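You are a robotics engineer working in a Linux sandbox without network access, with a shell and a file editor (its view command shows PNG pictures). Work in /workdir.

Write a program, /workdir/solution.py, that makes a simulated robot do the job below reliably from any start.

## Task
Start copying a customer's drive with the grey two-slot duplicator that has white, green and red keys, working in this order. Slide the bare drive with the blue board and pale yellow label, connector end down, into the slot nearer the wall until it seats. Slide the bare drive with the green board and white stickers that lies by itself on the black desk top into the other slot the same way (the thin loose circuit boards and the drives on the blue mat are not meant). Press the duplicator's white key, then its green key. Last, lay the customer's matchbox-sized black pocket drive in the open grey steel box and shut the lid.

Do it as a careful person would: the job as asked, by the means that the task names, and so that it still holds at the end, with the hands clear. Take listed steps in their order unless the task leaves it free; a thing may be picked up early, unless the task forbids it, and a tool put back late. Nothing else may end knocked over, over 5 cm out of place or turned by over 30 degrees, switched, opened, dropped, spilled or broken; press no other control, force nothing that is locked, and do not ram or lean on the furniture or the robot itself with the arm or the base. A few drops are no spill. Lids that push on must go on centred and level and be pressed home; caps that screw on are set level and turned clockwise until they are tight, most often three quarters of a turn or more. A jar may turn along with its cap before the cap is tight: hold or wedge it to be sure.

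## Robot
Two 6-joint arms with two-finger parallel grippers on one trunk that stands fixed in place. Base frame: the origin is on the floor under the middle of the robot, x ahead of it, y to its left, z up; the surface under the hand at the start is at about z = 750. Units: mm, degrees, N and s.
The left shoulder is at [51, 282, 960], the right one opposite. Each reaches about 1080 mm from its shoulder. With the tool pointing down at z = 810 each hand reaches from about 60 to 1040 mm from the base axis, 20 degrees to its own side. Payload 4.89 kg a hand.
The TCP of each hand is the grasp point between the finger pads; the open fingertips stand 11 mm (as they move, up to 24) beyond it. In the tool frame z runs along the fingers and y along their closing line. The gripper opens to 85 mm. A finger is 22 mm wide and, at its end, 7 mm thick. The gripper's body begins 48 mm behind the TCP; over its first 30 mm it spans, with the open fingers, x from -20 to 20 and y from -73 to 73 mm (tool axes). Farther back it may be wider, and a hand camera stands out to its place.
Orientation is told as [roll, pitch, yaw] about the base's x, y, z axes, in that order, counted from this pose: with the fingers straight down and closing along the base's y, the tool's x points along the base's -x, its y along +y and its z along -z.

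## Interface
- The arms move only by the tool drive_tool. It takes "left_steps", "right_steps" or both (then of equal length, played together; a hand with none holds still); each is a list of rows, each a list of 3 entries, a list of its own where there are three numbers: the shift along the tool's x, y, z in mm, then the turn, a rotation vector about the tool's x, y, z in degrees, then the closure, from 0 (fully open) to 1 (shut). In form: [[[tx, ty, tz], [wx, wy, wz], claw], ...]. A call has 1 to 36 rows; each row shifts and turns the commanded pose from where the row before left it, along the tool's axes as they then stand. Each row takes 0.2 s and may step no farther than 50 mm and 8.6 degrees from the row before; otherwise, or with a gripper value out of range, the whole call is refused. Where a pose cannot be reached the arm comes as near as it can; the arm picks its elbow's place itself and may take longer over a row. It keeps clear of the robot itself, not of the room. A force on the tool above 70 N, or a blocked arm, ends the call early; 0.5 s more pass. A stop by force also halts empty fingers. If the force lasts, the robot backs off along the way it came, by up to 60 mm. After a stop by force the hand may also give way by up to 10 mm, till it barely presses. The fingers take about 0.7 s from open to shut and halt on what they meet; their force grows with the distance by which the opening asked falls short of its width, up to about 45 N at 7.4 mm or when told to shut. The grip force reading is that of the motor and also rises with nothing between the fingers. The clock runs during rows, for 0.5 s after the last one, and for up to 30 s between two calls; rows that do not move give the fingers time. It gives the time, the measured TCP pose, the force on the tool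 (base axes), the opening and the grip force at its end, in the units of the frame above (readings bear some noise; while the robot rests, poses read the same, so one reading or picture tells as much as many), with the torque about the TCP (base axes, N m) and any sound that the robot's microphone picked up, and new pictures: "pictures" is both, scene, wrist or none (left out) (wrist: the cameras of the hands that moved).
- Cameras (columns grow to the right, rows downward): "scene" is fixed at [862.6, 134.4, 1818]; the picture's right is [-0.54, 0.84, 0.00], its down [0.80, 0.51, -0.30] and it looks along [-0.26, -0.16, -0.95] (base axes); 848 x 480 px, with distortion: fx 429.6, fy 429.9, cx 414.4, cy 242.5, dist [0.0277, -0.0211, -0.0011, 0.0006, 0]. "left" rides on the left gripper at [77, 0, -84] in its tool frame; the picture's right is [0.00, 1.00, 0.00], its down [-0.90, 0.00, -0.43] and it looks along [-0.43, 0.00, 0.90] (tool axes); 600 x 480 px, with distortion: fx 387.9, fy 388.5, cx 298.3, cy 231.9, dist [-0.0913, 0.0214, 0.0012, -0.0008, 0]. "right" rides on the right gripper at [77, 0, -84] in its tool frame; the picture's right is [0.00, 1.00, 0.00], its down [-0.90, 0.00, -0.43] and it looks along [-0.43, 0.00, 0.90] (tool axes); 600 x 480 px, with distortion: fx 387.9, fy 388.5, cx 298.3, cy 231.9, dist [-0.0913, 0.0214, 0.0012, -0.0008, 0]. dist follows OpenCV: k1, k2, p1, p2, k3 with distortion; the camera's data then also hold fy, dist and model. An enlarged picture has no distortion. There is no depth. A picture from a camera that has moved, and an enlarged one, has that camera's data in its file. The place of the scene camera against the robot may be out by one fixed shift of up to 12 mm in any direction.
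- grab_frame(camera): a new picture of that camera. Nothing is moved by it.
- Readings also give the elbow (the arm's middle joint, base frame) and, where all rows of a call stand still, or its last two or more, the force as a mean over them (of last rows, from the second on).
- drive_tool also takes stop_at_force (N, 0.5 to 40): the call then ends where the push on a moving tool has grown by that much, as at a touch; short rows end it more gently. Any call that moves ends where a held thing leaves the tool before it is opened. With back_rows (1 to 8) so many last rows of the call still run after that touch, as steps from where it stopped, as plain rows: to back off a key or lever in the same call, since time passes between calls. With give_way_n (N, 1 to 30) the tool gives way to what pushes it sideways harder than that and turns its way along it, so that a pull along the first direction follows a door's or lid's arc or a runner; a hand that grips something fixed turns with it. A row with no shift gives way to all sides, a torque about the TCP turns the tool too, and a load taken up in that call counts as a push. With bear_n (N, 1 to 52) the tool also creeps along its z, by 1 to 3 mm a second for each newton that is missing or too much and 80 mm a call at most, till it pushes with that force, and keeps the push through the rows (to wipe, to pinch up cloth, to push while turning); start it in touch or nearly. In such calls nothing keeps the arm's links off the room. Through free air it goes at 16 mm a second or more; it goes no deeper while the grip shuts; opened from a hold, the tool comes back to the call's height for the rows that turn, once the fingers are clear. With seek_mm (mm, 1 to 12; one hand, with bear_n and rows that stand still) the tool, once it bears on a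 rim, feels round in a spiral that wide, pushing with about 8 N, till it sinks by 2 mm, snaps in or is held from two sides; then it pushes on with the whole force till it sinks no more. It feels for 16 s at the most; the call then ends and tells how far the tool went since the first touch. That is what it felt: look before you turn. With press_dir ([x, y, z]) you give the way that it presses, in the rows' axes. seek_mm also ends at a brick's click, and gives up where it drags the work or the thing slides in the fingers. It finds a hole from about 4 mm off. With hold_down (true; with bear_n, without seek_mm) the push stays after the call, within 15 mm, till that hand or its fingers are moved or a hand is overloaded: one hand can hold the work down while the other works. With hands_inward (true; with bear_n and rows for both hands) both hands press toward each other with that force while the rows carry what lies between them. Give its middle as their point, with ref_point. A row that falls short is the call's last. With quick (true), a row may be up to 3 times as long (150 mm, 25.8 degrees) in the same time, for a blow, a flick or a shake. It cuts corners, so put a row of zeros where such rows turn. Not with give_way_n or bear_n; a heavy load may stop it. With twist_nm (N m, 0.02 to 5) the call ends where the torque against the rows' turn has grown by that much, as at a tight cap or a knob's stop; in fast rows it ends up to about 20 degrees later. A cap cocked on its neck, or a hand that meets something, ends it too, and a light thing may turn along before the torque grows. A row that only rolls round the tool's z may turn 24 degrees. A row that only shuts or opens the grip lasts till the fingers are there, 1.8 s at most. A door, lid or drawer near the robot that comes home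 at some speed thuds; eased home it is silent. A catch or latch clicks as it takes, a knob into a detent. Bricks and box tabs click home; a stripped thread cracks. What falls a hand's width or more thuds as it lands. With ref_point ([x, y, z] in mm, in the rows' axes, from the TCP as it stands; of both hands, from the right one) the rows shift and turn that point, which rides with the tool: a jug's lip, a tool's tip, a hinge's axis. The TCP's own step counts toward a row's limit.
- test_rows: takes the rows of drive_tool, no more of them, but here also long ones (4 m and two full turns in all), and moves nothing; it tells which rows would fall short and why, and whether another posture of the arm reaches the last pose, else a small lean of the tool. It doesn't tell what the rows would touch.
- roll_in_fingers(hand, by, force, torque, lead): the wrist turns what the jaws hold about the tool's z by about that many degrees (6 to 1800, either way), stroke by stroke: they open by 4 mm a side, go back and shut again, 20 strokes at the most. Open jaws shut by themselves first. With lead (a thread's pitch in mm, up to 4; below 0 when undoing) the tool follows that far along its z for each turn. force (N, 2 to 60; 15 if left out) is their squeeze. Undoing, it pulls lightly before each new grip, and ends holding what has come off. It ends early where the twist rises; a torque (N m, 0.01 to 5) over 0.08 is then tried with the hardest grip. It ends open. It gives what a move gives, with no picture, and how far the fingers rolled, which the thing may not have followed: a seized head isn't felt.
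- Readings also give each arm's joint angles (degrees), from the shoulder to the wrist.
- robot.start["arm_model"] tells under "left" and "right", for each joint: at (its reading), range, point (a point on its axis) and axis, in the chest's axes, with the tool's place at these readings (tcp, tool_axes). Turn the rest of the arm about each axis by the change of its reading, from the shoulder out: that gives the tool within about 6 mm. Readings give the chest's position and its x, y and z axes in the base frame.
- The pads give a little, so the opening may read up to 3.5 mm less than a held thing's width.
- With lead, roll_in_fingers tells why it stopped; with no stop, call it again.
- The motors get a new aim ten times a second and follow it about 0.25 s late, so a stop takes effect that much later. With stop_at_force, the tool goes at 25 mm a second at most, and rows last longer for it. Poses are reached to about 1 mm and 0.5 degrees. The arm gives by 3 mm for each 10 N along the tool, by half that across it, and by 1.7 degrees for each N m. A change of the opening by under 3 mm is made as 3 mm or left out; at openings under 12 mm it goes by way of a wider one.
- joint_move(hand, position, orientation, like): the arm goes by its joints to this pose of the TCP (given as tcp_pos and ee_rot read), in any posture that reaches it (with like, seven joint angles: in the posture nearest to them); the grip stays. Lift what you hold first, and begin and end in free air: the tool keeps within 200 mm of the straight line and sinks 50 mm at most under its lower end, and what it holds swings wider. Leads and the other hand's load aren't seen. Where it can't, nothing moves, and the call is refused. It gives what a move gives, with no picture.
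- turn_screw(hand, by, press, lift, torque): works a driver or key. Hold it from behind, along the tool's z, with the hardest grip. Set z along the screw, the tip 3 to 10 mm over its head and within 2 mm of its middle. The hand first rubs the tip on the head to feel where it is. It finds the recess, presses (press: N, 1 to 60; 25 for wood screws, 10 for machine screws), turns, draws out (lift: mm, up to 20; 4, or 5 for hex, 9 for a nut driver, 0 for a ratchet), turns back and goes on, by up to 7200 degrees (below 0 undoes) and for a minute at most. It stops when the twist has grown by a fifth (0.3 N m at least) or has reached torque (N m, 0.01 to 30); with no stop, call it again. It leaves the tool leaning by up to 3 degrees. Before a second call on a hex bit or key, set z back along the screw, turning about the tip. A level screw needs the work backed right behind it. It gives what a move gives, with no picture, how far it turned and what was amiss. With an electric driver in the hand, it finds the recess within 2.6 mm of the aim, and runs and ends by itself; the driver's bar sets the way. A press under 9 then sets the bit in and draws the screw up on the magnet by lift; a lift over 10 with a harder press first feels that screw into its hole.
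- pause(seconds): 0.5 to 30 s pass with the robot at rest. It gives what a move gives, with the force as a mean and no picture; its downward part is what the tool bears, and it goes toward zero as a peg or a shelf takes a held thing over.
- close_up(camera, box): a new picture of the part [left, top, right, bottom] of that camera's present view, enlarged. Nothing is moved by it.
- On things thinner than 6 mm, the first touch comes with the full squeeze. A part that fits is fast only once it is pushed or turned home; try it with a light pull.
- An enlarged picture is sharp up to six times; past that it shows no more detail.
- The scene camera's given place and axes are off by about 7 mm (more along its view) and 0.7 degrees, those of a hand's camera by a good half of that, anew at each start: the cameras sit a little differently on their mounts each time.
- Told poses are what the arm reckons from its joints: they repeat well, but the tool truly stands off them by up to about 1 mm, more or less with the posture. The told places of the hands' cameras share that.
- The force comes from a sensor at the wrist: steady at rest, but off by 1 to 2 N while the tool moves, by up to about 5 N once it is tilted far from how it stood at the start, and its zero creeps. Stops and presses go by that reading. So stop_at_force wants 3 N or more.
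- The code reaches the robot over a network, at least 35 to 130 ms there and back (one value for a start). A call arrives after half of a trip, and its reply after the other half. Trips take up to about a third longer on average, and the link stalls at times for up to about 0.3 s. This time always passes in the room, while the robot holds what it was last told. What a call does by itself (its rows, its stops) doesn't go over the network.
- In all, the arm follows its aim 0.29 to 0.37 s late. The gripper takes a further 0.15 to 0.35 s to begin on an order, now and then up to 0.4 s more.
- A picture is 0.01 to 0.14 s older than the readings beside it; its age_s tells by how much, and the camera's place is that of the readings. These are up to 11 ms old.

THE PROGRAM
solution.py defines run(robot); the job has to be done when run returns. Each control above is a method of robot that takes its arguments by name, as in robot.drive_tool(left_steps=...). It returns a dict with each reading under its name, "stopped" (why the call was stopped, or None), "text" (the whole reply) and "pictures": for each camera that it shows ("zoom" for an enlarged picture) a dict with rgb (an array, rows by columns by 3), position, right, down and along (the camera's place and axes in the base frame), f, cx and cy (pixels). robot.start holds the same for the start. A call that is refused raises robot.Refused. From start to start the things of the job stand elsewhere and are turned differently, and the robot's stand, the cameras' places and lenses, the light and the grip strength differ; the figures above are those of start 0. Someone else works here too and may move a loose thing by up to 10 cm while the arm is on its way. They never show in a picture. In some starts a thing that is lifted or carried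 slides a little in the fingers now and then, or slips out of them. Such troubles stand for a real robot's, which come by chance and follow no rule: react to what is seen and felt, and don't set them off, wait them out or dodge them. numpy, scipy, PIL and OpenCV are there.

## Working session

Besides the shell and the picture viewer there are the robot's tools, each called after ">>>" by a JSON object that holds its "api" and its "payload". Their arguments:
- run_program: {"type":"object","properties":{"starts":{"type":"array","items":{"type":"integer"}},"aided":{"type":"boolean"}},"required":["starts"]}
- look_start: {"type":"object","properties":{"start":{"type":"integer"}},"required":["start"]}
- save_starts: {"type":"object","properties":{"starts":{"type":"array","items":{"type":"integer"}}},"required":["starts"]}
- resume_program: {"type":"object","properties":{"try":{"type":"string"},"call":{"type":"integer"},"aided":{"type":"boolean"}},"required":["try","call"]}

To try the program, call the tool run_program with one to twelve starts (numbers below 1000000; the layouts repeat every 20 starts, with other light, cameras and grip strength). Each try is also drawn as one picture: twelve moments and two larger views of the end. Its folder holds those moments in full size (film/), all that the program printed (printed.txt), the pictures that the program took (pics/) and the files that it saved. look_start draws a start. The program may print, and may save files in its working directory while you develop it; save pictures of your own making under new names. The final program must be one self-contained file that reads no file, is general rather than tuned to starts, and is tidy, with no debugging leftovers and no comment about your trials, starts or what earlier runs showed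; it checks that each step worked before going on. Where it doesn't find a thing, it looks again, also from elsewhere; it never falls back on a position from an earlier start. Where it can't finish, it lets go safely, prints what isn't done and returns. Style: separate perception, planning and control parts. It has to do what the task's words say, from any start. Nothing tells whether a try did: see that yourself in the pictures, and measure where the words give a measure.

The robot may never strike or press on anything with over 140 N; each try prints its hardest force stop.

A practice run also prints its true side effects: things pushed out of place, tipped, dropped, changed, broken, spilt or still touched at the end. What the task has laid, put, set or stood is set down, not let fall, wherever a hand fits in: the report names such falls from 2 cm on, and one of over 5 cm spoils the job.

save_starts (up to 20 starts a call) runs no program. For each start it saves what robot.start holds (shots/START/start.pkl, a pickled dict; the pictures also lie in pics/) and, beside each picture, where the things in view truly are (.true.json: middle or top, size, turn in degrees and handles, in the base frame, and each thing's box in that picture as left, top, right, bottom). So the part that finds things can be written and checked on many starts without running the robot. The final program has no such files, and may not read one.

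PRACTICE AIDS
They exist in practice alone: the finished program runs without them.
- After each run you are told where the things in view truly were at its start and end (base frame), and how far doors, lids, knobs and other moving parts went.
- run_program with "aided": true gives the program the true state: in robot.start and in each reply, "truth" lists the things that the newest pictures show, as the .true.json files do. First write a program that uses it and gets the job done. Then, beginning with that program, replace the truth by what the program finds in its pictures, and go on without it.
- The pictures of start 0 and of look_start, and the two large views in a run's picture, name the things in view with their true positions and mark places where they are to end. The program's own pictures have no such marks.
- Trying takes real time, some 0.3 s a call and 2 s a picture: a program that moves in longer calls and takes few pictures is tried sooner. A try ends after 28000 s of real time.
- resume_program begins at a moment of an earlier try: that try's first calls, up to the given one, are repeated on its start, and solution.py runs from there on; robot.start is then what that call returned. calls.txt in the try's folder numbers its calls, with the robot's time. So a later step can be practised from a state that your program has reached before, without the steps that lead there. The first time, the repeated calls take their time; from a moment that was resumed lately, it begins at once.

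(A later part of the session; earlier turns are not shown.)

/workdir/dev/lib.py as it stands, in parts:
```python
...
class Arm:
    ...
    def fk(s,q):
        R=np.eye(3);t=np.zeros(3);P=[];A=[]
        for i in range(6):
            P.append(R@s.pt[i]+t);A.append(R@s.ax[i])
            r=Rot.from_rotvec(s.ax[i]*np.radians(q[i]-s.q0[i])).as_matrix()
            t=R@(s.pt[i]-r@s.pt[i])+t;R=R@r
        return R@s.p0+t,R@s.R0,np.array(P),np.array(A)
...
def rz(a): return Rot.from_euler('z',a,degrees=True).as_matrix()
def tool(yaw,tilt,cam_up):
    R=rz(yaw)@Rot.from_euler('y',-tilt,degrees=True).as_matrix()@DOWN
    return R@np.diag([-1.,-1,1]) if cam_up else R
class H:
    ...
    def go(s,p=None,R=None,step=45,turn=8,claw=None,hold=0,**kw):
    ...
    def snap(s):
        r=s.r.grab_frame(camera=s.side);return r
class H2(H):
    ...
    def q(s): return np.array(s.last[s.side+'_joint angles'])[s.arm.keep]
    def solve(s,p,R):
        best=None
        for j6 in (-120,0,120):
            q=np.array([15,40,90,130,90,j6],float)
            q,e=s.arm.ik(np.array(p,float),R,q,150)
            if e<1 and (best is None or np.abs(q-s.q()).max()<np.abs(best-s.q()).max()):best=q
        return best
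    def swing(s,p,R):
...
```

```bash
cd /workdir; ls runs/003_start0 runs/003_start0/pics; cat runs/003_start0/calls.txt | cut -c1-150 | head -12; cat > dev/mont.py <<'E'
import sys
from PIL import Image
out=sys.argv[1];cols=int(sys.argv[2]);sc=float(sys.argv[3]);fs=sys.argv[4:]
ims=[Image.open(f).convert('RGB') for f in fs]
ims=[i.resize((int(i.width*sc),int(i.height*sc)),Image.LANCZOS) for i in ims]
w=max(i.width for i in ims);h=max(i.height for i in ims)
M=Image.new('RGB',(w*cols,h*((len(ims)+cols-1)//cols)))
for k,i in enumerate(ims):M.paste(i,((k%cols)*w,(k//cols)*h))
M.save(out)
E
python3 dev/mont.py pics/a.png 3 1 $(ls runs/003_start0/pics/*left.png | sed -n 2,7p)
```

```text
runs/003_start0:
calls.txt
film
film.png
pics
printed.txt
solution.py

runs/003_start0/pics:
000_left.json
000_left.png
000_right.json
000_right.png
000_scene.json
000_scene.png
005_left.json
005_left.png
008_left.json
008_left.png
010_left.json
010_left.png
012_left.json
012_left.png
015_left.json
015_left.png
017_left.json
017_left.png
018_zoom.json
018_zoom.png
022_left.json
022_left.png
027_left.json
027_left.png
029_left.json
029_left.png
033_left.json
033_left.png
035_zoom.json
035_zoom.png
1 8.1 s drive_tool
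2 11.5 s drive_tool
3 13.1 s drive_tool
4 13.2 s grab_frame
5 14.8 s drive_tool
6 15.0 s grab_frame
7 16.6 s drive_tool
8 16.7 s grab_frame
9 17.9 s drive_tool
10 18.0 s grab_frame
11 19.6 s drive_tool
12 19.8 s grab_frame
```

View /workdir/pics/a.png

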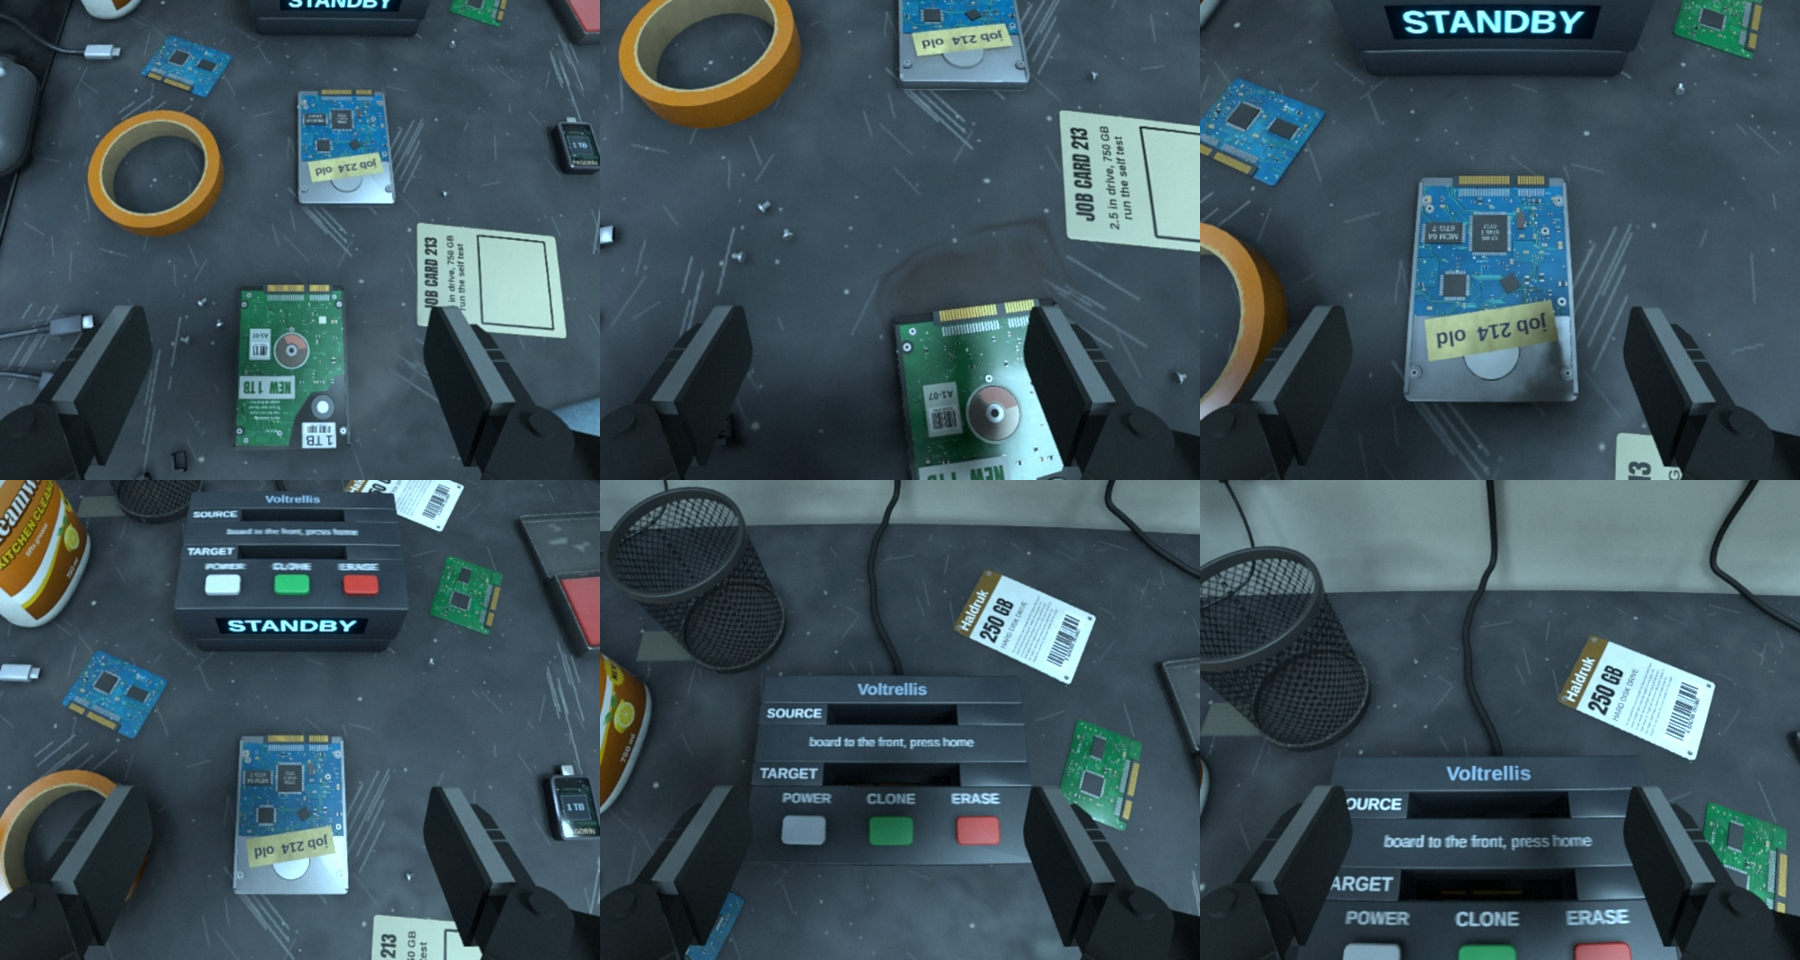

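```bash
cd /workdir; P=runs/003_start0/pics; python3 dev/mont.py pics/a.png 3 0.9 $P/018_zoom.png $P/022_left.png $P/027_left.png $P/029_left.png $P/033_left.png $P/035_zoom.png
```

```text
(no output)
```

View /workdir/pics/a.png

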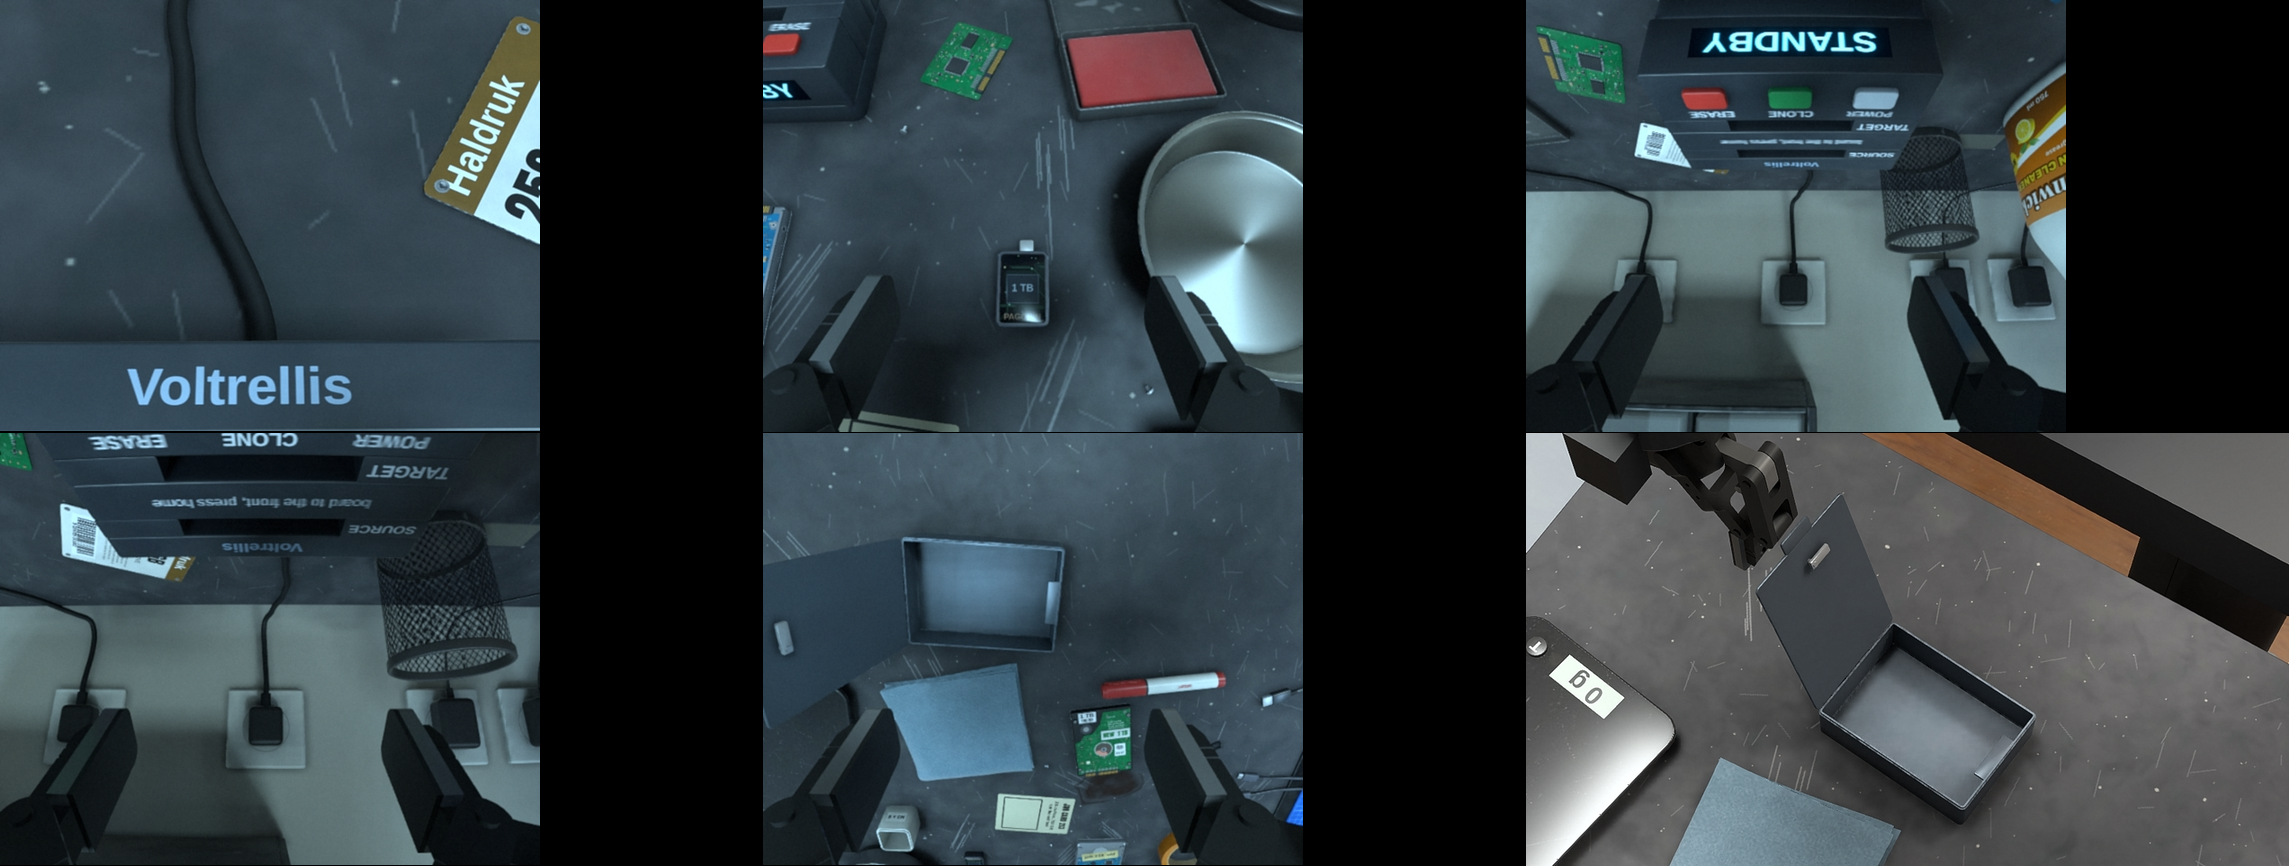

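```bash
cd /workdir; cat >> dev/lib.py <<'E'
def tip(g): return 11+np.sqrt(57.15**2-(g/2-4.9)**2)-43.0
def tr(r,n,key='centre'):
    for t in r['truth']:
        if t['name']==n and key in t: return t
E
cat dev/lib.py > solution.py; cat >> solution.py <<'E'
def run(robot):
    h=H2(robot,'left')
    print(type(robot.start['truth']))
    h.swing([600,120,1000],tool(0,45,True))
    for name,bay in (('old customer drive',"duplicator's source bay"),('new blank drive',"duplicator's target bay")):
        t=tr(robot.grab_frame(camera='scene'),name);b=tr(robot.start,bay,'top')
        for k in range(2):
            c=np.array(t['centre']);yaw=t['yaw']-90;d=rz(yaw)@[1,0,0]
            g=c-d*22;g[2]=810
            h.go(g,tool(yaw,45,True)); t=tr(h.snap(),name);print(t)
        g[2]=780;h.go(g,tool(yaw,45,True),claw=0.05)
        g[2]=760;h.go(g,tool(yaw,45,True),stop_at_force=4,step=2)
        g[2]=770.5;h.go(g,tool(yaw,45,True));h.snap()
        h.go(g,tool(yaw,45,True),claw=1,hold=4);print(tr(h.snap(),name))
        g[2]=900;h.go(g,tool(yaw,45,True),step=25);print(tr(h.snap(),name))
        R=tool(b['yaw']+90,45,False)
        h.swing([850,b['top'][1],900],R);print(tr(h.snap(),name))
        p=np.array(b['top'])+[-15.7,0,72+45]
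        h.go(p-[0,0,-10],R,step=25)
        h.go(p,R);t=tr(h.snap(),name);print(t)
        p[:2]+=np.array(b['top'][:2])-t['centre'][:2]
        h.go(p,R);t=tr(h.snap(),name);print(t)
        for dz in [6,3,3,3,10,10,3,2,2,2,2,2,2,2,2]:
            p[2]-=dz;r=h.go(p,R,hold=2);print(r['text'].split('\n')[0],[l for l in r['text'].split('\n') if ':' not in l or 'sound' in l])
            if abs(r['left_ft_force'][2])>35:break
        print(tr(h.snap(),name),r.keys())
        p[2]+=4;h.go(p,R)
        h.go(p,R,claw=0,hold=3)
        h.go(p-R[:,2]*70,R);print(tr(h.snap(),name))
        h.go([850,50,950],R)
        if name.startswith('old'):h.swing([700,120,950],tool(0,45,True))
E
```

```text
(no output)
```

>>> {"api": "run_program", "payload": {"starts": [1], "aided": true}}

```text
start 1: the program ran to its end; ended at 117 s after 87 calls; force stops 0; side effects: none; picture: runs/004_start1/film.png
truly, at the start (base frame, mm): old customer drive middle [850.0, 50.0, 755.0], turned 90.0 degrees; duplicator's source bay top [1048.0, 50.0, 772.0], turned -90.0 degrees; new blank drive middle [690.0, 90.0, 755.0], turned 90.0 degrees; duplicator's target bay top [1014.0, 50.0, 772.0], turned -90.0 degrees; duplicator power key middle [985.0, 94.0, 809.0], slid to -0.0 (shut 0.0, open 2.0); duplicator clone key middle [985.0, 50.0, 809.0], slid to -0.0 (shut 0.0, open 2.0); small pocket drive middle [854.0, -140.0, 755.0], turned -90.0 degrees; steel drive box top [386.0, -103.0, 753.0], turned -50.0 degrees; steel box lid middle [453.0, -45.0, 854.0], turned to 110.0 degrees (shut 0.0, open 110.0); monitor power button middle [807.0, 411.0, 971.0], slid to -0.0 (shut 0.0, open 1.0); box lock screw middle [466.0, -40.0, 898.0], turned to -0.0 degrees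 (shut 0.0, open 90.0); mouse menu button middle [625.0, 422.0, 787.0], slid to -0.0 (shut 0.0, open 1.0); mouse wheel middle [627.0, 434.0, 783.0], turned to 0.0 degrees (shut 0.0, open 360.0); mouse main button middle [624.0, 446.0, 787.0], slid to -0.0 (shut 0.0, open 1.0); black wireless mouse middle [599.0, 432.0, 772.0], turned -86.0 degrees; black adapter plug middle [545.0, 244.0, 754.0], turned -160.0 degrees
truly, at the end (base frame, mm): old customer drive middle [849.0, 49.0, 755.0], turned 90.0 degrees; duplicator's source bay top [1048.0, 50.0, 772.0], turned -90.0 degrees; new blank drive middle [994.0, 51.0, 848.0], turned -90.0 degrees; duplicator power key middle [985.0, 94.0, 809.0], slid to -0.0 (shut 0.0, open 2.0); duplicator clone key middle [985.0, 50.0, 809.0], slid to -0.0 (shut 0.0, open 2.0); small pocket drive middle [854.0, -140.0, 755.0], turned -90.0 degrees; steel drive box top [386.0, -103.0, 753.0], turned -50.0 degrees; steel box lid middle [453.0, -45.0, 854.0], turned to 110.0 degrees (shut 0.0, open 110.0); duplicator erase key middle [985.0, 6.0, 809.0], slid to -0.0 (shut 0.0, open 2.0); amber tape roll middle [825.0, 190.0, 759.0], turned -90.0 degrees; drive duplicator middle [1020.0, 50.0, 779.0], turned -90.0 degrees; job card middle [745.0, -50.0, 750.0], turned -6.0 degrees; stray screw middle [960.0, -55.0, 752.0], turned -15.0 degrees; loose blue drive board middle [935.0, 182.0, 751.0], turned -114.0 degrees; spray bottle trigger middle [1004.0, 264.0, 975.0], turned to -0.0 degrees (shut 0.0, open 20.0); spray bottle middle [1040.0, 258.0, 885.0], turned -10.0 degrees
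truly, parts that move: duplicator power key slides from 0 (shut) to 2 (open) mm: -0 at the start, -0 to -0 on the way, -0 at the end; duplicator clone key slides from 0 (shut) to 2 (open) mm: -0 at the start, -0 to -0 on the way, -0 at the end; steel box lid turns from 0 (shut) to 110 (open) degrees: 110 at the start, 110 to 110 on the way, 110 at the end; monitor power button slides from 0 (shut) to 1 (open) mm: -0 at the start, -0 to -0 on the way, -0 at the end; box lock screw turns from 0 (shut) to 90 (open) degrees: -0 at the start, -0 to -0 on the way, -0 at the end; mouse menu button slides from 0 (shut) to 1 (open) mm: -0 at the start, -0 to -0 on the way, -0 at the end; mouse wheel turns from 0 (shut) to 360 (open) degrees: 0 at the start, 0 to 0 on the way, 0 at the end; mouse main button slides from 0 (shut) to 1 (open) mm: -0 at the start, -0 to -0 on the way, -0 at the end
.5, 17.8] M [0.07, -0.15, -0.12] gap 69.7 33.6 q [16.7, 71.4, 0.0, 40.7, 156.1, 101.5, 11.9] None {}
t: 103.3 []
104.6 [995.4, 49.7, 845.5] [-0.2, -44.9, 0.1] F [-2.7, -2.9, 17.9] M [-0.17, -0.16, -0.13] gap 69.7 34.1 q [16.7, 71.6, 0.0, 40.3, 155.5, 101.6, 12.1] None {}
t: 104.6 []
106.0 [995.5, 49.7, 842.8] [-0.2, -44.9, 0.1] F [-3.5, -6.0, 19.0] M [0.09, -0.13, 0.0] gap 69.7 34.3 q [16.7, 71.8, 0.0, 40.3, 155.8, 101.6, 12.1] None {}
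t: 106.0 []
107.3 [994.6, 50.1, 840.1] [0.2, -45.1, -0.1] F [-3.2, -4.9, 17.1] M [-0.33, -0.1, -0.2] gap 69.7 33.7 q [16.8, 71.9, 0.0, 40.6, 156.3, 101.9, 12.0] None {}
t: 107.3 []
108.7 [995.3, 50.1, 838.4] [0.3, -45.0, -0.1] F [-3.5, -5.3, 17.0] M [0.05, -0.16, -0.11] gap 69.7 34.2 q [16.8, 72.2, 0.0, 40.4, 156.3, 102.0, 12.0] None {}
t: 108.7 []
110.1 [995.2, 50.5, 836.8] [0.0, -44.8, -0.1] F [-3.0, -4.5, 16.2] M [-0.27, -0.11, -0.18] gap 69.7 34.0 q [16.7, 72.2, 0.0, 40.4, 156.2, 101.6, 11.9] None {}
t: 110.1 []
111.4 [995.6, 50.4, 835.4] [0.1, -44.8, 0.0] F [-3.9, -2.7, 17.1] M [-0.08, -0.08, -0.02] gap 69.7 33.5 q [16.7, 72.4, 0.0, 40.2, 156.1, 101.7, 12.0] None {}
t: 111.4 []
{'name': 'new blank drive', 'centre': [1003.0, 51.0, 855.0], 'size': [70.0, 100.0, 10.0], 'yaw': -90.0, 'tilt': 109, 'foot_top_z': [806.0, 904.0]} dict_keys(['stopped', 'text', 't', 'left_tcp_pos', 'left_ee_rot', 'left_ft_force', 'left_mean force', 'left_moment', 'left_finger_gap', 'left_grip_force', 'left_joint angles', 'left_elbow', 'right_tcp_pos', 'right_ee_rot', 'right_ft_force', 'right_mean force', 'right_moment', 'right_finger_gap', 'right_grip_force', 'right_joint angles', 'right_elbow', "left joints allow a turn about the tool's z of", 'chest position', 'chest axes', 'truth', 'pictures'])
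112.5 [995.5, 50.6, 834.9] [0.2, -44.9, -0.3] F [-2.5, -1.4, 13.0] M [-0.09, -0.07, 0.01] gap 69.7 33.5 q [16.7, 72.4, 0.0, 40.5, 156.5, 101.7, 11.8] None {}
114.0 [997.0, 52.8, 831.3] [0.2, -43.8, 0.2] F [1.1, 0.3, -0.5] M [-0.01, 0.05, 0.01] gap 84.7 0.0 q [16.6, 72.7, 0.0, 39.5, 154.7, 101.7, 12.3] None {}
115.2 [945.9, 50.0, 888.4] [0.0, -45.4, 0.3] F [1.4, -0.1, 0.4] M [0.05, 0.13, 0.05] gap 84.7 0.0 q [17.9, 60.9, 0.0, 56.0, 161.0, 102.8, 12.9] None {}
{'name': 'new blank drive', 'centre': [994.0, 51.0, 848.0], 'size': [70.0, 100.0, 10.0], 'yaw': -90.0, 'tilt': 117, 'foot_top_z': [801.0, 895.0]}
116.7 [849.6, 50.4, 949.9] [-0.1, -45.3, -0.2] F [1.5, 0.2, -0.6] M [0.02, 0.06, 0.01] gap 84.7 0.1 q [20.1, 45.3, 0.0, 76.8, 165.6, 103.9, 14.3] None {}
```

```bash
cd /workdir; grep -v '^t: .*\[\]$' runs/004_start1/printed.txt | sed 's/ q \[[^]]*\]//; s/None {}//; s/.size.: \[[^]]*\], //; s/.name.: //' | cut -c1-170 | awk 'NR<=24 || (NR>=41 && NR<=68)'; ls runs/004_start1/pics/*left.png; python3 dev/mont.py pics/a.png 4 0.7 $(ls runs/004_start1/pics/*left.png | sed -n '4,6p;14,18p')
```

```text
<class 'list'>
11.4 [599.4, 120.1, 999.7] [-0.3, 45.0, 179.9] F [1.6, 0.2, 0.3] M [0.03, 0.16, 0.04] gap 85.3 0.1 
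13.8 [827.9, 48.6, 810.6] [0.3, 44.9, -179.9] F [1.5, 0.8, 0.3] M [-0.05, 0.12, -0.04] gap 85.3 0.0 
{'old customer drive', 'centre': [850.0, 50.0, 755.0], 'yaw': 90.0, 'tilt': 0, 'foot_top_z': [750.0, 759.0]}
14.9 [828.4, 50.2, 810.1] [0.2, 45.1, -179.9] F [1.1, 0.9, 0.6] M [-0.06, 0.1, -0.04] gap 85.3 0.0 
{'old customer drive', 'centre': [850.0, 50.0, 755.0], 'yaw': 90.0, 'tilt': 0, 'foot_top_z': [750.0, 759.0]}
16.6 [827.7, 50.0, 779.5] [0.2, 45.1, -179.9] F [1.2, 0.8, 0.8] M [-0.04, 0.15, -0.03] gap 81.3 0.2 
19.2 [827.6, 50.1, 766.1] [-0.3, 44.8, 179.7] F [2.0, 0.5, 2.0] M [-0.07, 0.21, 0.01] gap 81.3 0.4 stopped in row 10 (left hand): the force on the tool changed by as much
20.1 [828.2, 50.3, 770.2] [0.2, 45.0, -179.9] F [2.3, 0.5, 0.2] M [-0.02, 0.19, -0.02] gap 81.3 0.1 
22.7 [828.1, 49.5, 770.5] [-0.3, 44.9, 179.8] F [1.4, 0.6, -0.1] M [-0.04, 0.07, -0.03] gap 69.7 33.7 
{'old customer drive', 'centre': [850.0, 50.0, 755.0], 'yaw': 90.0, 'tilt': 0, 'foot_top_z': [750.0, 760.0]}
24.1 [827.6, 50.1, 856.7] [-0.3, 45.1, 179.7] F [2.5, 0.8, 0.2] M [-0.04, 0.22, -0.07] gap 22.4 1.5 stopped in row 5 (left hand): the held thing left the tool; the comman
{'old customer drive', 'centre': [849.0, 49.0, 755.0], 'yaw': 90.0, 'tilt': 0, 'foot_top_z': [750.0, 759.0]}
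30.9 [849.9, 49.7, 900.4] [0.0, -45.1, 0.1] F [2.1, 0.6, 0.4] M [-0.03, 0.2, -0.02] gap 0.0 25.6 
{'old customer drive', 'centre': [849.0, 49.0, 755.0], 'yaw': 90.0, 'tilt': 0, 'foot_top_z': [750.0, 759.0]}
33.3 [1031.7, 50.0, 897.9] [-0.2, -44.7, 0.0] F [1.5, -0.2, 0.0] M [0.04, 0.09, 0.05] gap 0.0 25.2 
34.3 [1032.9, 50.3, 890.3] [0.0, -45.3, 0.3] F [1.5, 0.6, 0.3] M [-0.02, 0.14, 0.01] gap 0.0 25.9 
{'old customer drive', 'centre': [849.0, 49.0, 755.0], 'yaw': 90.0, 'tilt': 0, 'foot_top_z': [750.0, 759.0]}
35.5 [1050.6, 50.8, 889.1] [0.1, -45.2, -0.2] F [1.2, 0.5, 0.5] M [-0.03, 0.12, -0.02] gap 0.0 26.1 
{'old customer drive', 'centre': [849.0, 49.0, 755.0], 'yaw': 90.0, 'tilt': 0, 'foot_top_z': [750.0, 759.0]}
36.5 [1051.6, 51.3, 889.7] [0.0, -45.4, -0.2] F [1.6, 1.0, 0.0] M [-0.06, 0.12, -0.06] gap 0.0 25.8 
37.5 [1051.4, 51.4, 889.7] [0.0, -45.3, -0.2] F [1.5, 0.9, -0.1] M [-0.04, 0.1, -0.05] gap 0.0 25.9 
38.4 [1051.9, 51.8, 889.5] [-0.1, -45.4, -0.2] F [1.5, 0.5, 0.4] M [0.0, 0.14, -0.01] gap 0.0 26.1 
39.5 [1052.6, 52.6, 889.3] [-0.7, -45.6, 0.3] F [1.8, 0.2, 0.5] M [0.03, 0.18, 0.02] gap 0.0 25.8 
56.0 [849.9, 50.8, 949.7] [-0.3, -45.2, 0.2] F [2.2, 0.8, 0.1] M [-0.02, 0.18, -0.05] gap 85.3 0.0 
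65.0 [700.7, 120.0, 950.4] [-0.1, 45.0, 179.7] F [2.2, 0.9, -0.3] M [-0.03, 0.14, -0.03] gap 85.3 0.1 
66.6 [667.4, 90.6, 809.7] [-0.1, 45.0, 179.8] F [1.7, 0.5, 0.5] M [-0.02, 0.16, -0.01] gap 85.3 0.1 
{'new blank drive', 'centre': [690.0, 90.0, 755.0], 'yaw': 90.0, 'tilt': 0, 'foot_top_z': [750.0, 759.0]}
67.7 [668.5, 89.8, 809.7] [-0.1, 45.0, -179.8] F [1.4, 0.5, 0.8] M [-0.02, 0.17, 0.01] gap 85.3 0.1 
{'new blank drive', 'centre': [690.0, 90.0, 755.0], 'yaw': 90.0, 'tilt': 0, 'foot_top_z': [750.0, 759.0]}
69.4 [667.5, 90.2, 780.3] [-0.1, 45.0, 179.8] F [1.1, 0.3, 0.6] M [0.0, 0.12, 0.03] gap 81.3 0.0 
72.2 [667.6, 90.2, 766.2] [0.0, 45.0, 179.8] F [2.3, -0.1, 1.4] M [-0.01, 0.21, 0.03] gap 81.3 0.3 stopped in row 11 (left hand): the force on the tool changed by as much
73.2 [667.6, 90.2, 770.0] [-0.1, 45.0, 179.7] F [1.7, 0.5, -0.3] M [-0.03, 0.07, -0.01] gap 81.3 0.0 
75.7 [668.5, 89.6, 771.3] [-0.1, 45.0, -179.7] F [2.0, -0.1, 0.8] M [0.02, 0.24, 0.02] gap 69.7 33.4 
{'new blank drive', 'centre': [690.0, 90.0, 755.0], 'yaw': 90.0, 'tilt': 0, 'foot_top_z': [750.0, 759.0]}
77.7 [668.2, 91.3, 899.3] [0.0, 44.9, 179.9] F [1.5, 0.3, -1.5] M [0.01, 0.05, 0.01] gap 69.7 33.4 
{'new blank drive', 'centre': [689.0, 91.0, 883.0], 'yaw': 90.0, 'tilt': 0, 'foot_top_z': [878.0, 888.0]}
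86.8 [849.8, 50.0, 900.2] [-0.4, -45.0, 0.5] F [1.1, 0.2, -0.7] M [0.02, 0.11, 0.02] gap 69.7 33.1 
{'new blank drive', 'centre': [868.0, 50.0, 879.0], 'yaw': -90.0, 'tilt': 94, 'foot_top_z': [829.0, 929.0]}
88.8 [997.8, 50.0, 898.6] [0.1, -44.9, -0.3] F [1.1, 0.0, -0.7] M [0.01, 0.08, 0.02] gap 69.7 33.2 
89.8 [998.3, 50.0, 889.6] [0.1, -44.9, 0.2] F [1.6, 0.6, -0.5] M [-0.02, 0.18, 0.0] gap 69.7 34.0 
{'new blank drive', 'centre': [1017.0, 50.0, 868.0], 'yaw': -90.0, 'tilt': 94, 'foot_top_z': [818.0, 919.0]}
90.8 [995.8, 49.5, 889.2] [-0.3, -45.1, 0.2] F [2.0, 0.9, -0.7] M [-0.04, 0.19, -0.04] gap 69.7 33.7 
{'new blank drive', 'centre': [1015.0, 49.0, 868.0], 'yaw': -90.0, 'tilt': 95, 'foot_top_z': [818.0, 919.0]}
92.2 [995.5, 50.1, 882.5] [-0.3, -45.1, 0.2] F [1.6, 0.6, 0.1] M [-0.01, 0.24, 0.01] gap 69.7 33.5 
93.6 [995.5, 49.9, 880.5] [0.4, -44.8, -0.3] F [2.2, 0.1, 0.0] M [0.03, 0.29, 0.04] gap 69.7 33.6 
94.9 [994.2, 49.6, 878.2] [-0.1, -45.6, 0.1] F [1.6, 1.0, 2.8] M [-0.01, 0.12, 0.05] gap 69.7 33.5 
96.3 [995.2, 49.7, 878.4] [-0.1, -45.1, 0.0] F [0.4, 0.6, 8.3] M [-0.1, 0.09, 0.03] gap 69.7 33.3 
97.7 [994.9, 49.8, 873.9] [-0.1, -46.1, 0.0] F [-2.0, -0.3, 22.7] M [0.04, -0.13, 0.05] gap 69.7 33.9 
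99.0 [994.3, 49.2, 851.9] [0.3, -44.9, -0.3] F [-2.4, 0.1, 18.7] M [-0.08, -0.14, -0.01] gap 69.7 33.4 
100.6 [995.4, 49.3, 849.9] [-0.1, -44.6, 0.2] F [-2.7, -1.3, 16.9] M [-0.22, -0.12, 0.03] gap 69.7 33.6 
101.9 [995.0, 49.3, 848.8] [-0.1, -45.2, 0.0] F [-2.2, -2.8, 17.3] M [0.06, -0.06, 0.01] gap 69.7 33.8 
runs/004_start1/pics/000_left.png
runs/004_start1/pics/006_left.png
runs/004_start1/pics/008_left.png
runs/004_start1/pics/013_left.png
runs/004_start1/pics/016_left.png
runs/004_start1/pics/018_left.png
runs/004_start1/pics/021_left.png
runs/004_start1/pics/024_left.png
runs/004_start1/pics/026_left.png
runs/004_start1/pics/045_left.png
runs/004_start1/pics/050_left.png
runs/004_start1/pics/057_left.png
runs/004_start1/pics/059_left.png
runs/004_start1/pics/064_left.png
runs/004_start1/pics/066_left.png
runs/004_start1/pics/069_left.png
runs/004_start1/pics/073_left.png
runs/004_start1/pics/076_left.png
runs/004_start1/pics/078_left.png
runs/004_start1/pics/098_left.png
runs/004_start1/pics/103_left.png
```

View /workdir/pics/a.png

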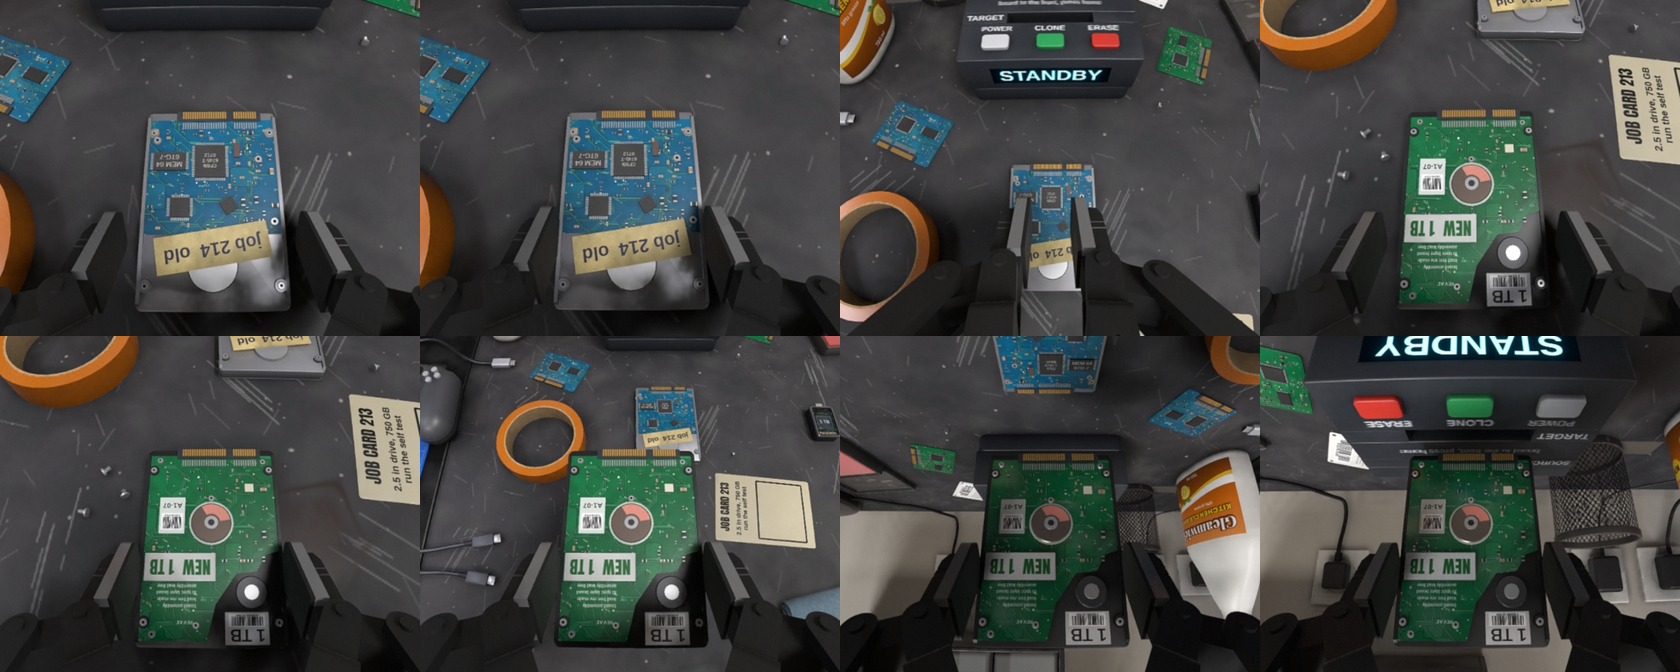

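```bash
cd /workdir; grep stopped runs/004_start1/printed.txt | sed 's/.*\] stopped/stopped/' | head -3
cat >> dev/lib.py <<'E'
class H3(H2):
    """tracks the commanded pose"""
    def __init__(s,robot,side):
        H2.__init__(s,robot,side);s.cmd=H.pose(s)
    def meas(s): return H.pose(s)
    def pose(s): return s.cmd
    def go(s,p=None,R=None,**kw):
        p=s.cmd[0] if p is None else np.array(p,float);R=s.cmd[1] if R is None else R
        r=H2.go(s,p,R,**kw)
        s.cmd=s.meas() if r['stopped'] else (p.copy(),R)
        return r
    def swing(s,p,R):
        q1=s.solve(p,R);q0=s.q()
        n=int(np.ceil(np.abs(q1-q0).sum()/7))+1
        pc,Rc=s.pose();rows=[]
        for i in range(1,n+1):
            pp,RR=s.arm.fk(q0+(q1-q0)*i/n)[:2] if i<n else (np.array(p,float),R)
            rows.append([list(map(float,Rc.T@(pp-pc))),list(map(float,np.degrees(Rot.from_matrix(Rc.T@RR).as_rotvec()))),s.claw]);pc,Rc=pp,RR
        s.cmd=(pc,Rc)
        for i in range(0,len(rows),36):
            s.last=s.r.drive_tool(**{s.side+'_steps':rows[i:i+36]})
            if s.last['stopped']: s.cmd=s.meas();break
        s.show()
    def show(s):
        l=s.last;k=s.side+'_'
        ex=[x for x in l['text'].split('\n') if not x.startswith(('left','right','chest','t:','stopped','truth'))]
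        print(l['t'],l[k+'tcp_pos'],l[k+'ee_rot'],'F',l.get(k+'mean force',l[k+'ft_force']),'gap',l[k+'finger_gap'],l[k+'grip_force'],l['stopped'] or '',*ex)
    def wait(s,t):
        s.last=s.r.pause(seconds=t);s.show()
def brief(t):
    if t: print('   ',t['name'][:3],t.get('centre'),t.get('yaw'),t.get('tilt'),t.get('foot_top_z'),t.get('now',''))
E
cat dev/lib.py > solution.py; cat >> solution.py <<'E'
def run(robot):
    h=H3(robot,'left')
    h.swing([600,120,1000],tool(0,45,True));h.wait(1);h.wait(1)
    for name,bay in (('old customer drive',"duplicator's source bay"),('new blank drive',"duplicator's target bay")):
        b=tr(robot.start,bay,'top')
        for attempt in range(3):
            t=tr(robot.grab_frame(camera='scene'),name) or t
            for k in range(2):
                c=np.array(t['centre']);yaw=t['yaw']-90;d=rz(yaw)@[1,0,0]
                g=c-d*8;g[2]=810
                h.go(g,tool(yaw,45,True),claw=0); t=tr(h.snap(),name);brief(t)
            g[2]=770;h.go(g,claw=0.05,hold=2)
            h.go(claw=1,hold=4)
            g[2]=900;r=h.go(g,step=25);t=tr(h.snap(),name);brief(t)
            if r['left_finger_gap']<60: continue
            h.wait(5);brief(tr(h.snap(),name))
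            R=tool(b['yaw']+90,45,False)
            h.swing([850,b['top'][1],900],R);t=tr(h.snap(),name);brief(t)
            if h.last['left_finger_gap']>60:break
            h.go(claw=0);h.swing([700,120,950],tool(0,45,True))
        p=np.array(b['top'])+[-15.7,0,58+45]
        h.go(p-[0,0,-10],R,step=25)
        h.go(p,R,hold=2);t=tr(h.snap(),name);brief(t)
        p[:2]+=np.array(b['top'][:2])-t['centre'][:2]
        p[0]-=50*np.radians(t['tilt']-90)
        h.go(p,R,hold=2);t=tr(h.snap(),name);brief(t)
        h.go(p-[0,0,36],stop_at_force=6,step=3);brief(tr(h.snap(),name))
        h.go(claw=0,hold=3);brief(tr(h.snap(),name))
        h.go(p-R[:,2]*70,R);t=tr(h.snap(),name);brief(t)
        top=np.array(b['top'],float);top[2]=t['foot_top_z'][1]
        p=top+[-6,0,24.5+5]
        h.go(p+[-20,0,20],claw=1);h.go(p,hold=2);h.snap()
        for k in range(14):
            p[2]-=2;r=h.go(p,hold=2)
            if r['left_ft_force'][2]>35:break
        brief(tr(h.snap(),name))
        h.go(p+[0,0,30]);h.go([880,b['top'][1],900],claw=0);brief(tr(h.snap(),name))
        if name.startswith('old'):h.swing([700,120,950],tool(0,45,True))
E
```

```text
stopped in row 10 (left hand): the force on the tool changed by as much as was asked; the commanded pose now lies on the row's line, as far along as the tool got {}
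stopped in row 5 (left hand): the held thing left the tool; the commanded pose is now the measured one {}
{'name': 'old customer drive', 'centre': [849.0, 49.0, 755.0], 'size': [70.0, 100.0, 10.0], 'yaw': 90.0, 'tilt': 0, 'foot_top_z': [750.0, 759.0]} dict_keys(['stopped', 'text', 't', 'left_tcp_pos', 'left_ee_rot', 'left_ft_force', 'left_moment', 'left_finger_gap', 'left_grip_force', 'left_joint angles', 'left_elbow', 'left hand out of reach, approached as far as the arm can', 'right_tcp_pos', 'right_ee_rot', 'right_ft_force', 'right_moment', 'right_finger_gap', 'right_grip_force', 'right_joint angles', 'right_elbow', "left joints allow a turn about the tool's z of", 'chest position', 'chest axes', 'truth', 'pictures'])
```

>>> {"api": "run_program", "payload": {"starts": [1], "aided": true}}

```text
start 1: the program ran to its end; ended at 141 s after 97 calls; force stops 0; side effects: none; picture: runs/005_start1/film.png
truly, at the start (base frame, mm): old customer drive middle [850.0, 50.0, 755.0], turned 90.0 degrees; duplicator's source bay top [1048.0, 50.0, 772.0], turned -90.0 degrees; new blank drive middle [690.0, 90.0, 755.0], turned 90.0 degrees; duplicator's target bay top [1014.0, 50.0, 772.0], turned -90.0 degrees; duplicator power key middle [985.0, 94.0, 809.0], slid to -0.0 (shut 0.0, open 2.0); duplicator clone key middle [985.0, 50.0, 809.0], slid to -0.0 (shut 0.0, open 2.0); small pocket drive middle [854.0, -140.0, 755.0], turned -90.0 degrees; steel drive box top [386.0, -103.0, 753.0], turned -50.0 degrees; steel box lid middle [453.0, -45.0, 854.0], turned to 110.0 degrees (shut 0.0, open 110.0); monitor power button middle [807.0, 411.0, 971.0], slid to -0.0 (shut 0.0, open 1.0); box lock screw middle [466.0, -40.0, 898.0],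 turned to -0.0 degrees (shut 0.0, open 90.0); mouse menu button middle [625.0, 422.0, 787.0], slid to -0.0 (shut 0.0, open 1.0); mouse wheel middle [627.0, 434.0, 783.0], turned to 0.0 degrees (shut 0.0, open 360.0); mouse main button middle [624.0, 446.0, 787.0], slid to -0.0 (shut 0.0, open 1.0); black wireless mouse middle [599.0, 432.0, 772.0], turned -86.0 degrees; black adapter plug middle [545.0, 244.0, 754.0], turned -160.0 degrees
truly, at the end (base frame, mm): old customer drive middle [1046.0, 50.0, 822.0], turned -90.0 degrees; duplicator's source bay top [1048.0, 50.0, 772.0], turned -90.0 degrees; new blank drive middle [1015.0, 49.0, 822.0], turned -90.0 degrees; duplicator's target bay top [1014.0, 50.0, 772.0], turned -90.0 degrees; duplicator power key middle [985.0, 94.0, 809.0], slid to -0.0 (shut 0.0, open 2.0); duplicator clone key middle [985.0, 50.0, 809.0], slid to -0.0 (shut 0.0, open 2.0); small pocket drive middle [854.0, -140.0, 755.0], turned -90.0 degrees; steel drive box top [386.0, -103.0, 753.0], turned -50.0 degrees; steel box lid middle [453.0, -45.0, 854.0], turned to 110.0 degrees (shut 0.0, open 110.0); duplicator erase key middle [985.0, 6.0, 809.0], slid to -0.0 (shut 0.0, open 2.0); drive duplicator middle [1020.0, 50.0, 779.0], turned -90.0 degrees; stray screw middle [960.0, -55.0, 752.0], turned -15.0 degrees; amber tape roll middle [825.0, 190.0, 759.0], turned -90.0 degrees; loose blue drive board middle [935.0, 182.0, 751.0], turned -114.0 degrees; job card middle [745.0, -50.0, 750.0], turned -6.0 degrees; loose green drive board middle [1025.0, -95.0, 751.0], turned -22.0 degrees
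truly, parts that move: duplicator power key slides from 0 (shut) to 2 (open) mm: -0 at the start, -0 to -0 on the way, -0 at the end; duplicator clone key slides from 0 (shut) to 2 (open) mm: -0 at the start, -0 to -0 on the way, -0 at the end; steel box lid turns from 0 (shut) to 110 (open) degrees: 110 at the start, 110 to 110 on the way, 110 at the end; monitor power button slides from 0 (shut) to 1 (open) mm: -0 at the start, -0 to -0 on the way, -0 at the end; box lock screw turns from 0 (shut) to 90 (open) degrees: -0 at the start, -0 to -0 on the way, -0 at the end; mouse menu button slides from 0 (shut) to 1 (open) mm: -0 at the start, -0 to -0 on the way, -0 at the end; mouse wheel turns from 0 (shut) to 360 (open) degrees: 0 at the start, 0 to 0 on the way, 0 at the end; mouse main button slides from 0 (shut) to 1 (open) mm: -0 at the start, -0 to -0 on the way, -0 at the end
82.0] 90.0 3 [874.0, 889.0] 
104.8 [850.5, 49.9, 899.4] [0.2, -44.6, -0.3] F [1.2, 0.8, -0.6] gap 69.7 34.1 
    new [869.0, 50.0, 891.0] -90.0 93 [841.0, 942.0] 
106.9 [998.5, 49.3, 884.2] [0.2, -44.6, -0.3] F [1.6, 1.2, -0.3] gap 69.7 33.6 
108.2 [998.5, 49.4, 874.0] [0.2, -44.6, -0.3] F [1.1, 0.36, -0.23] gap 69.7 33.6 
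    new [1017.0, 50.0, 866.0] -90.0 93 [816.0, 916.0] 
109.7 [992.8, 49.0, 875.0] [0.2, -44.6, -0.3] F [1.32, 0.92, -0.72] gap 69.7 34.1 
    new [1012.0, 49.0, 867.0] -90.0 93 [817.0, 917.0] 
112.9 [992.5, 49.6, 838.5] [0.2, -44.6, -0.3] F [1.6, 0.9, -0.4] gap 69.7 33.7 
    new [1012.0, 50.0, 831.0] -90.0 93 [780.0, 881.0] 
114.9 [992.5, 49.5, 838.6] [0.2, -44.6, -0.3] F [1.48, 0.61, 0.59] gap 84.7 0.0 
    new [1012.0, 49.0, 822.0] -90.0 92 [772.0, 872.0] 
116.4 [943.8, 49.7, 923.4] [0.2, -44.7, -0.3] F [1.3, 0.2, 0.3] gap 84.7 0.1 
    new [1012.0, 49.0, 822.0] -90.0 92 [772.0, 872.0] 
118.1 [988.1, 49.4, 921.4] [0.3, -44.6, -0.2] F [1.8, -0.1, 0.7] gap 0.0 27.3 
119.5 [1008.0, 49.7, 901.1] [0.2, -44.6, -0.2] F [2.21, 0.2, 0.57] gap 0.0 27.3 
120.9 [1008.7, 48.7, 899.2] [0.3, -44.6, -0.2] F [1.55, 0.33, 0.23] gap 0.0 27.6 
122.3 [1008.5, 49.0, 897.3] [0.2, -44.6, -0.2] F [1.73, 0.09, -0.05] gap 0.0 27.6 
123.6 [1008.6, 48.6, 895.2] [0.2, -44.6, -0.2] F [1.42, 0.45, 0.01] gap 0.0 27.6 
125.0 [1008.6, 48.8, 893.5] [0.2, -44.6, -0.1] F [1.69, 1.23, 0.59] gap 0.0 24.1 
126.3 [1008.6, 48.6, 891.8] [0.2, -44.6, -0.2] F [2.39, 1.22, 2.08] gap 0.0 24.1 
127.7 [1008.8, 49.0, 891.4] [0.2, -44.8, -0.1] F [3.58, 0.5, 3.24] gap 0.0 23.6 
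129.0 [1009.1, 49.2, 890.6] [0.1, -44.9, -0.1] F [4.45, 0.52, 5.26] gap 0.0 24.5 
130.4 [1009.1, 49.1, 890.2] [0.2, -45.0, -0.1] F [5.64, 0.94, 7.29] gap 0.0 23.6 
131.8 [1009.2, 49.0, 890.2] [0.1, -45.3, 0.0] F [7.48, -0.83, 10.13] gap 0.0 23.6 
133.1 [1009.2, 49.0, 890.2] [0.0, -45.4, 0.0] F [7.5, -0.82, 12.59] gap 0.0 23.7 
134.5 [1009.8, 49.1, 889.5] [0.1, -45.5, 0.0] F [8.1, -0.42, 13.71] gap 0.0 24.0 
135.8 [1009.9, 49.2, 889.3] [0.0, -45.6, 0.0] F [7.5, -0.7, 16.48] gap 0.0 24.1 
137.2 [1009.8, 49.2, 889.2] [0.0, -45.8, 0.1] F [9.69, -0.36, 19.39] gap 0.0 23.9 
138.5 [1009.7, 49.2, 889.2] [0.0, -46.0, 0.1] F [9.92, -0.17, 22.25] gap 0.0 23.7 
    new [1011.0, 49.0, 822.0] -90.0 94 [772.0, 872.0] 
139.6 [1008.1, 48.7, 902.9] [0.3, -44.5, -0.2] F [1.9, 0.1, -0.3] gap 0.0 27.3 
140.9 [880.1, 49.8, 900.4] [0.1, -44.8, -0.3] F [1.9, 0.4, 0.2] gap 85.3 0.2 
    new [1015.0, 49.0, 822.0] -90.0 90 [772.0, 872.0]
```

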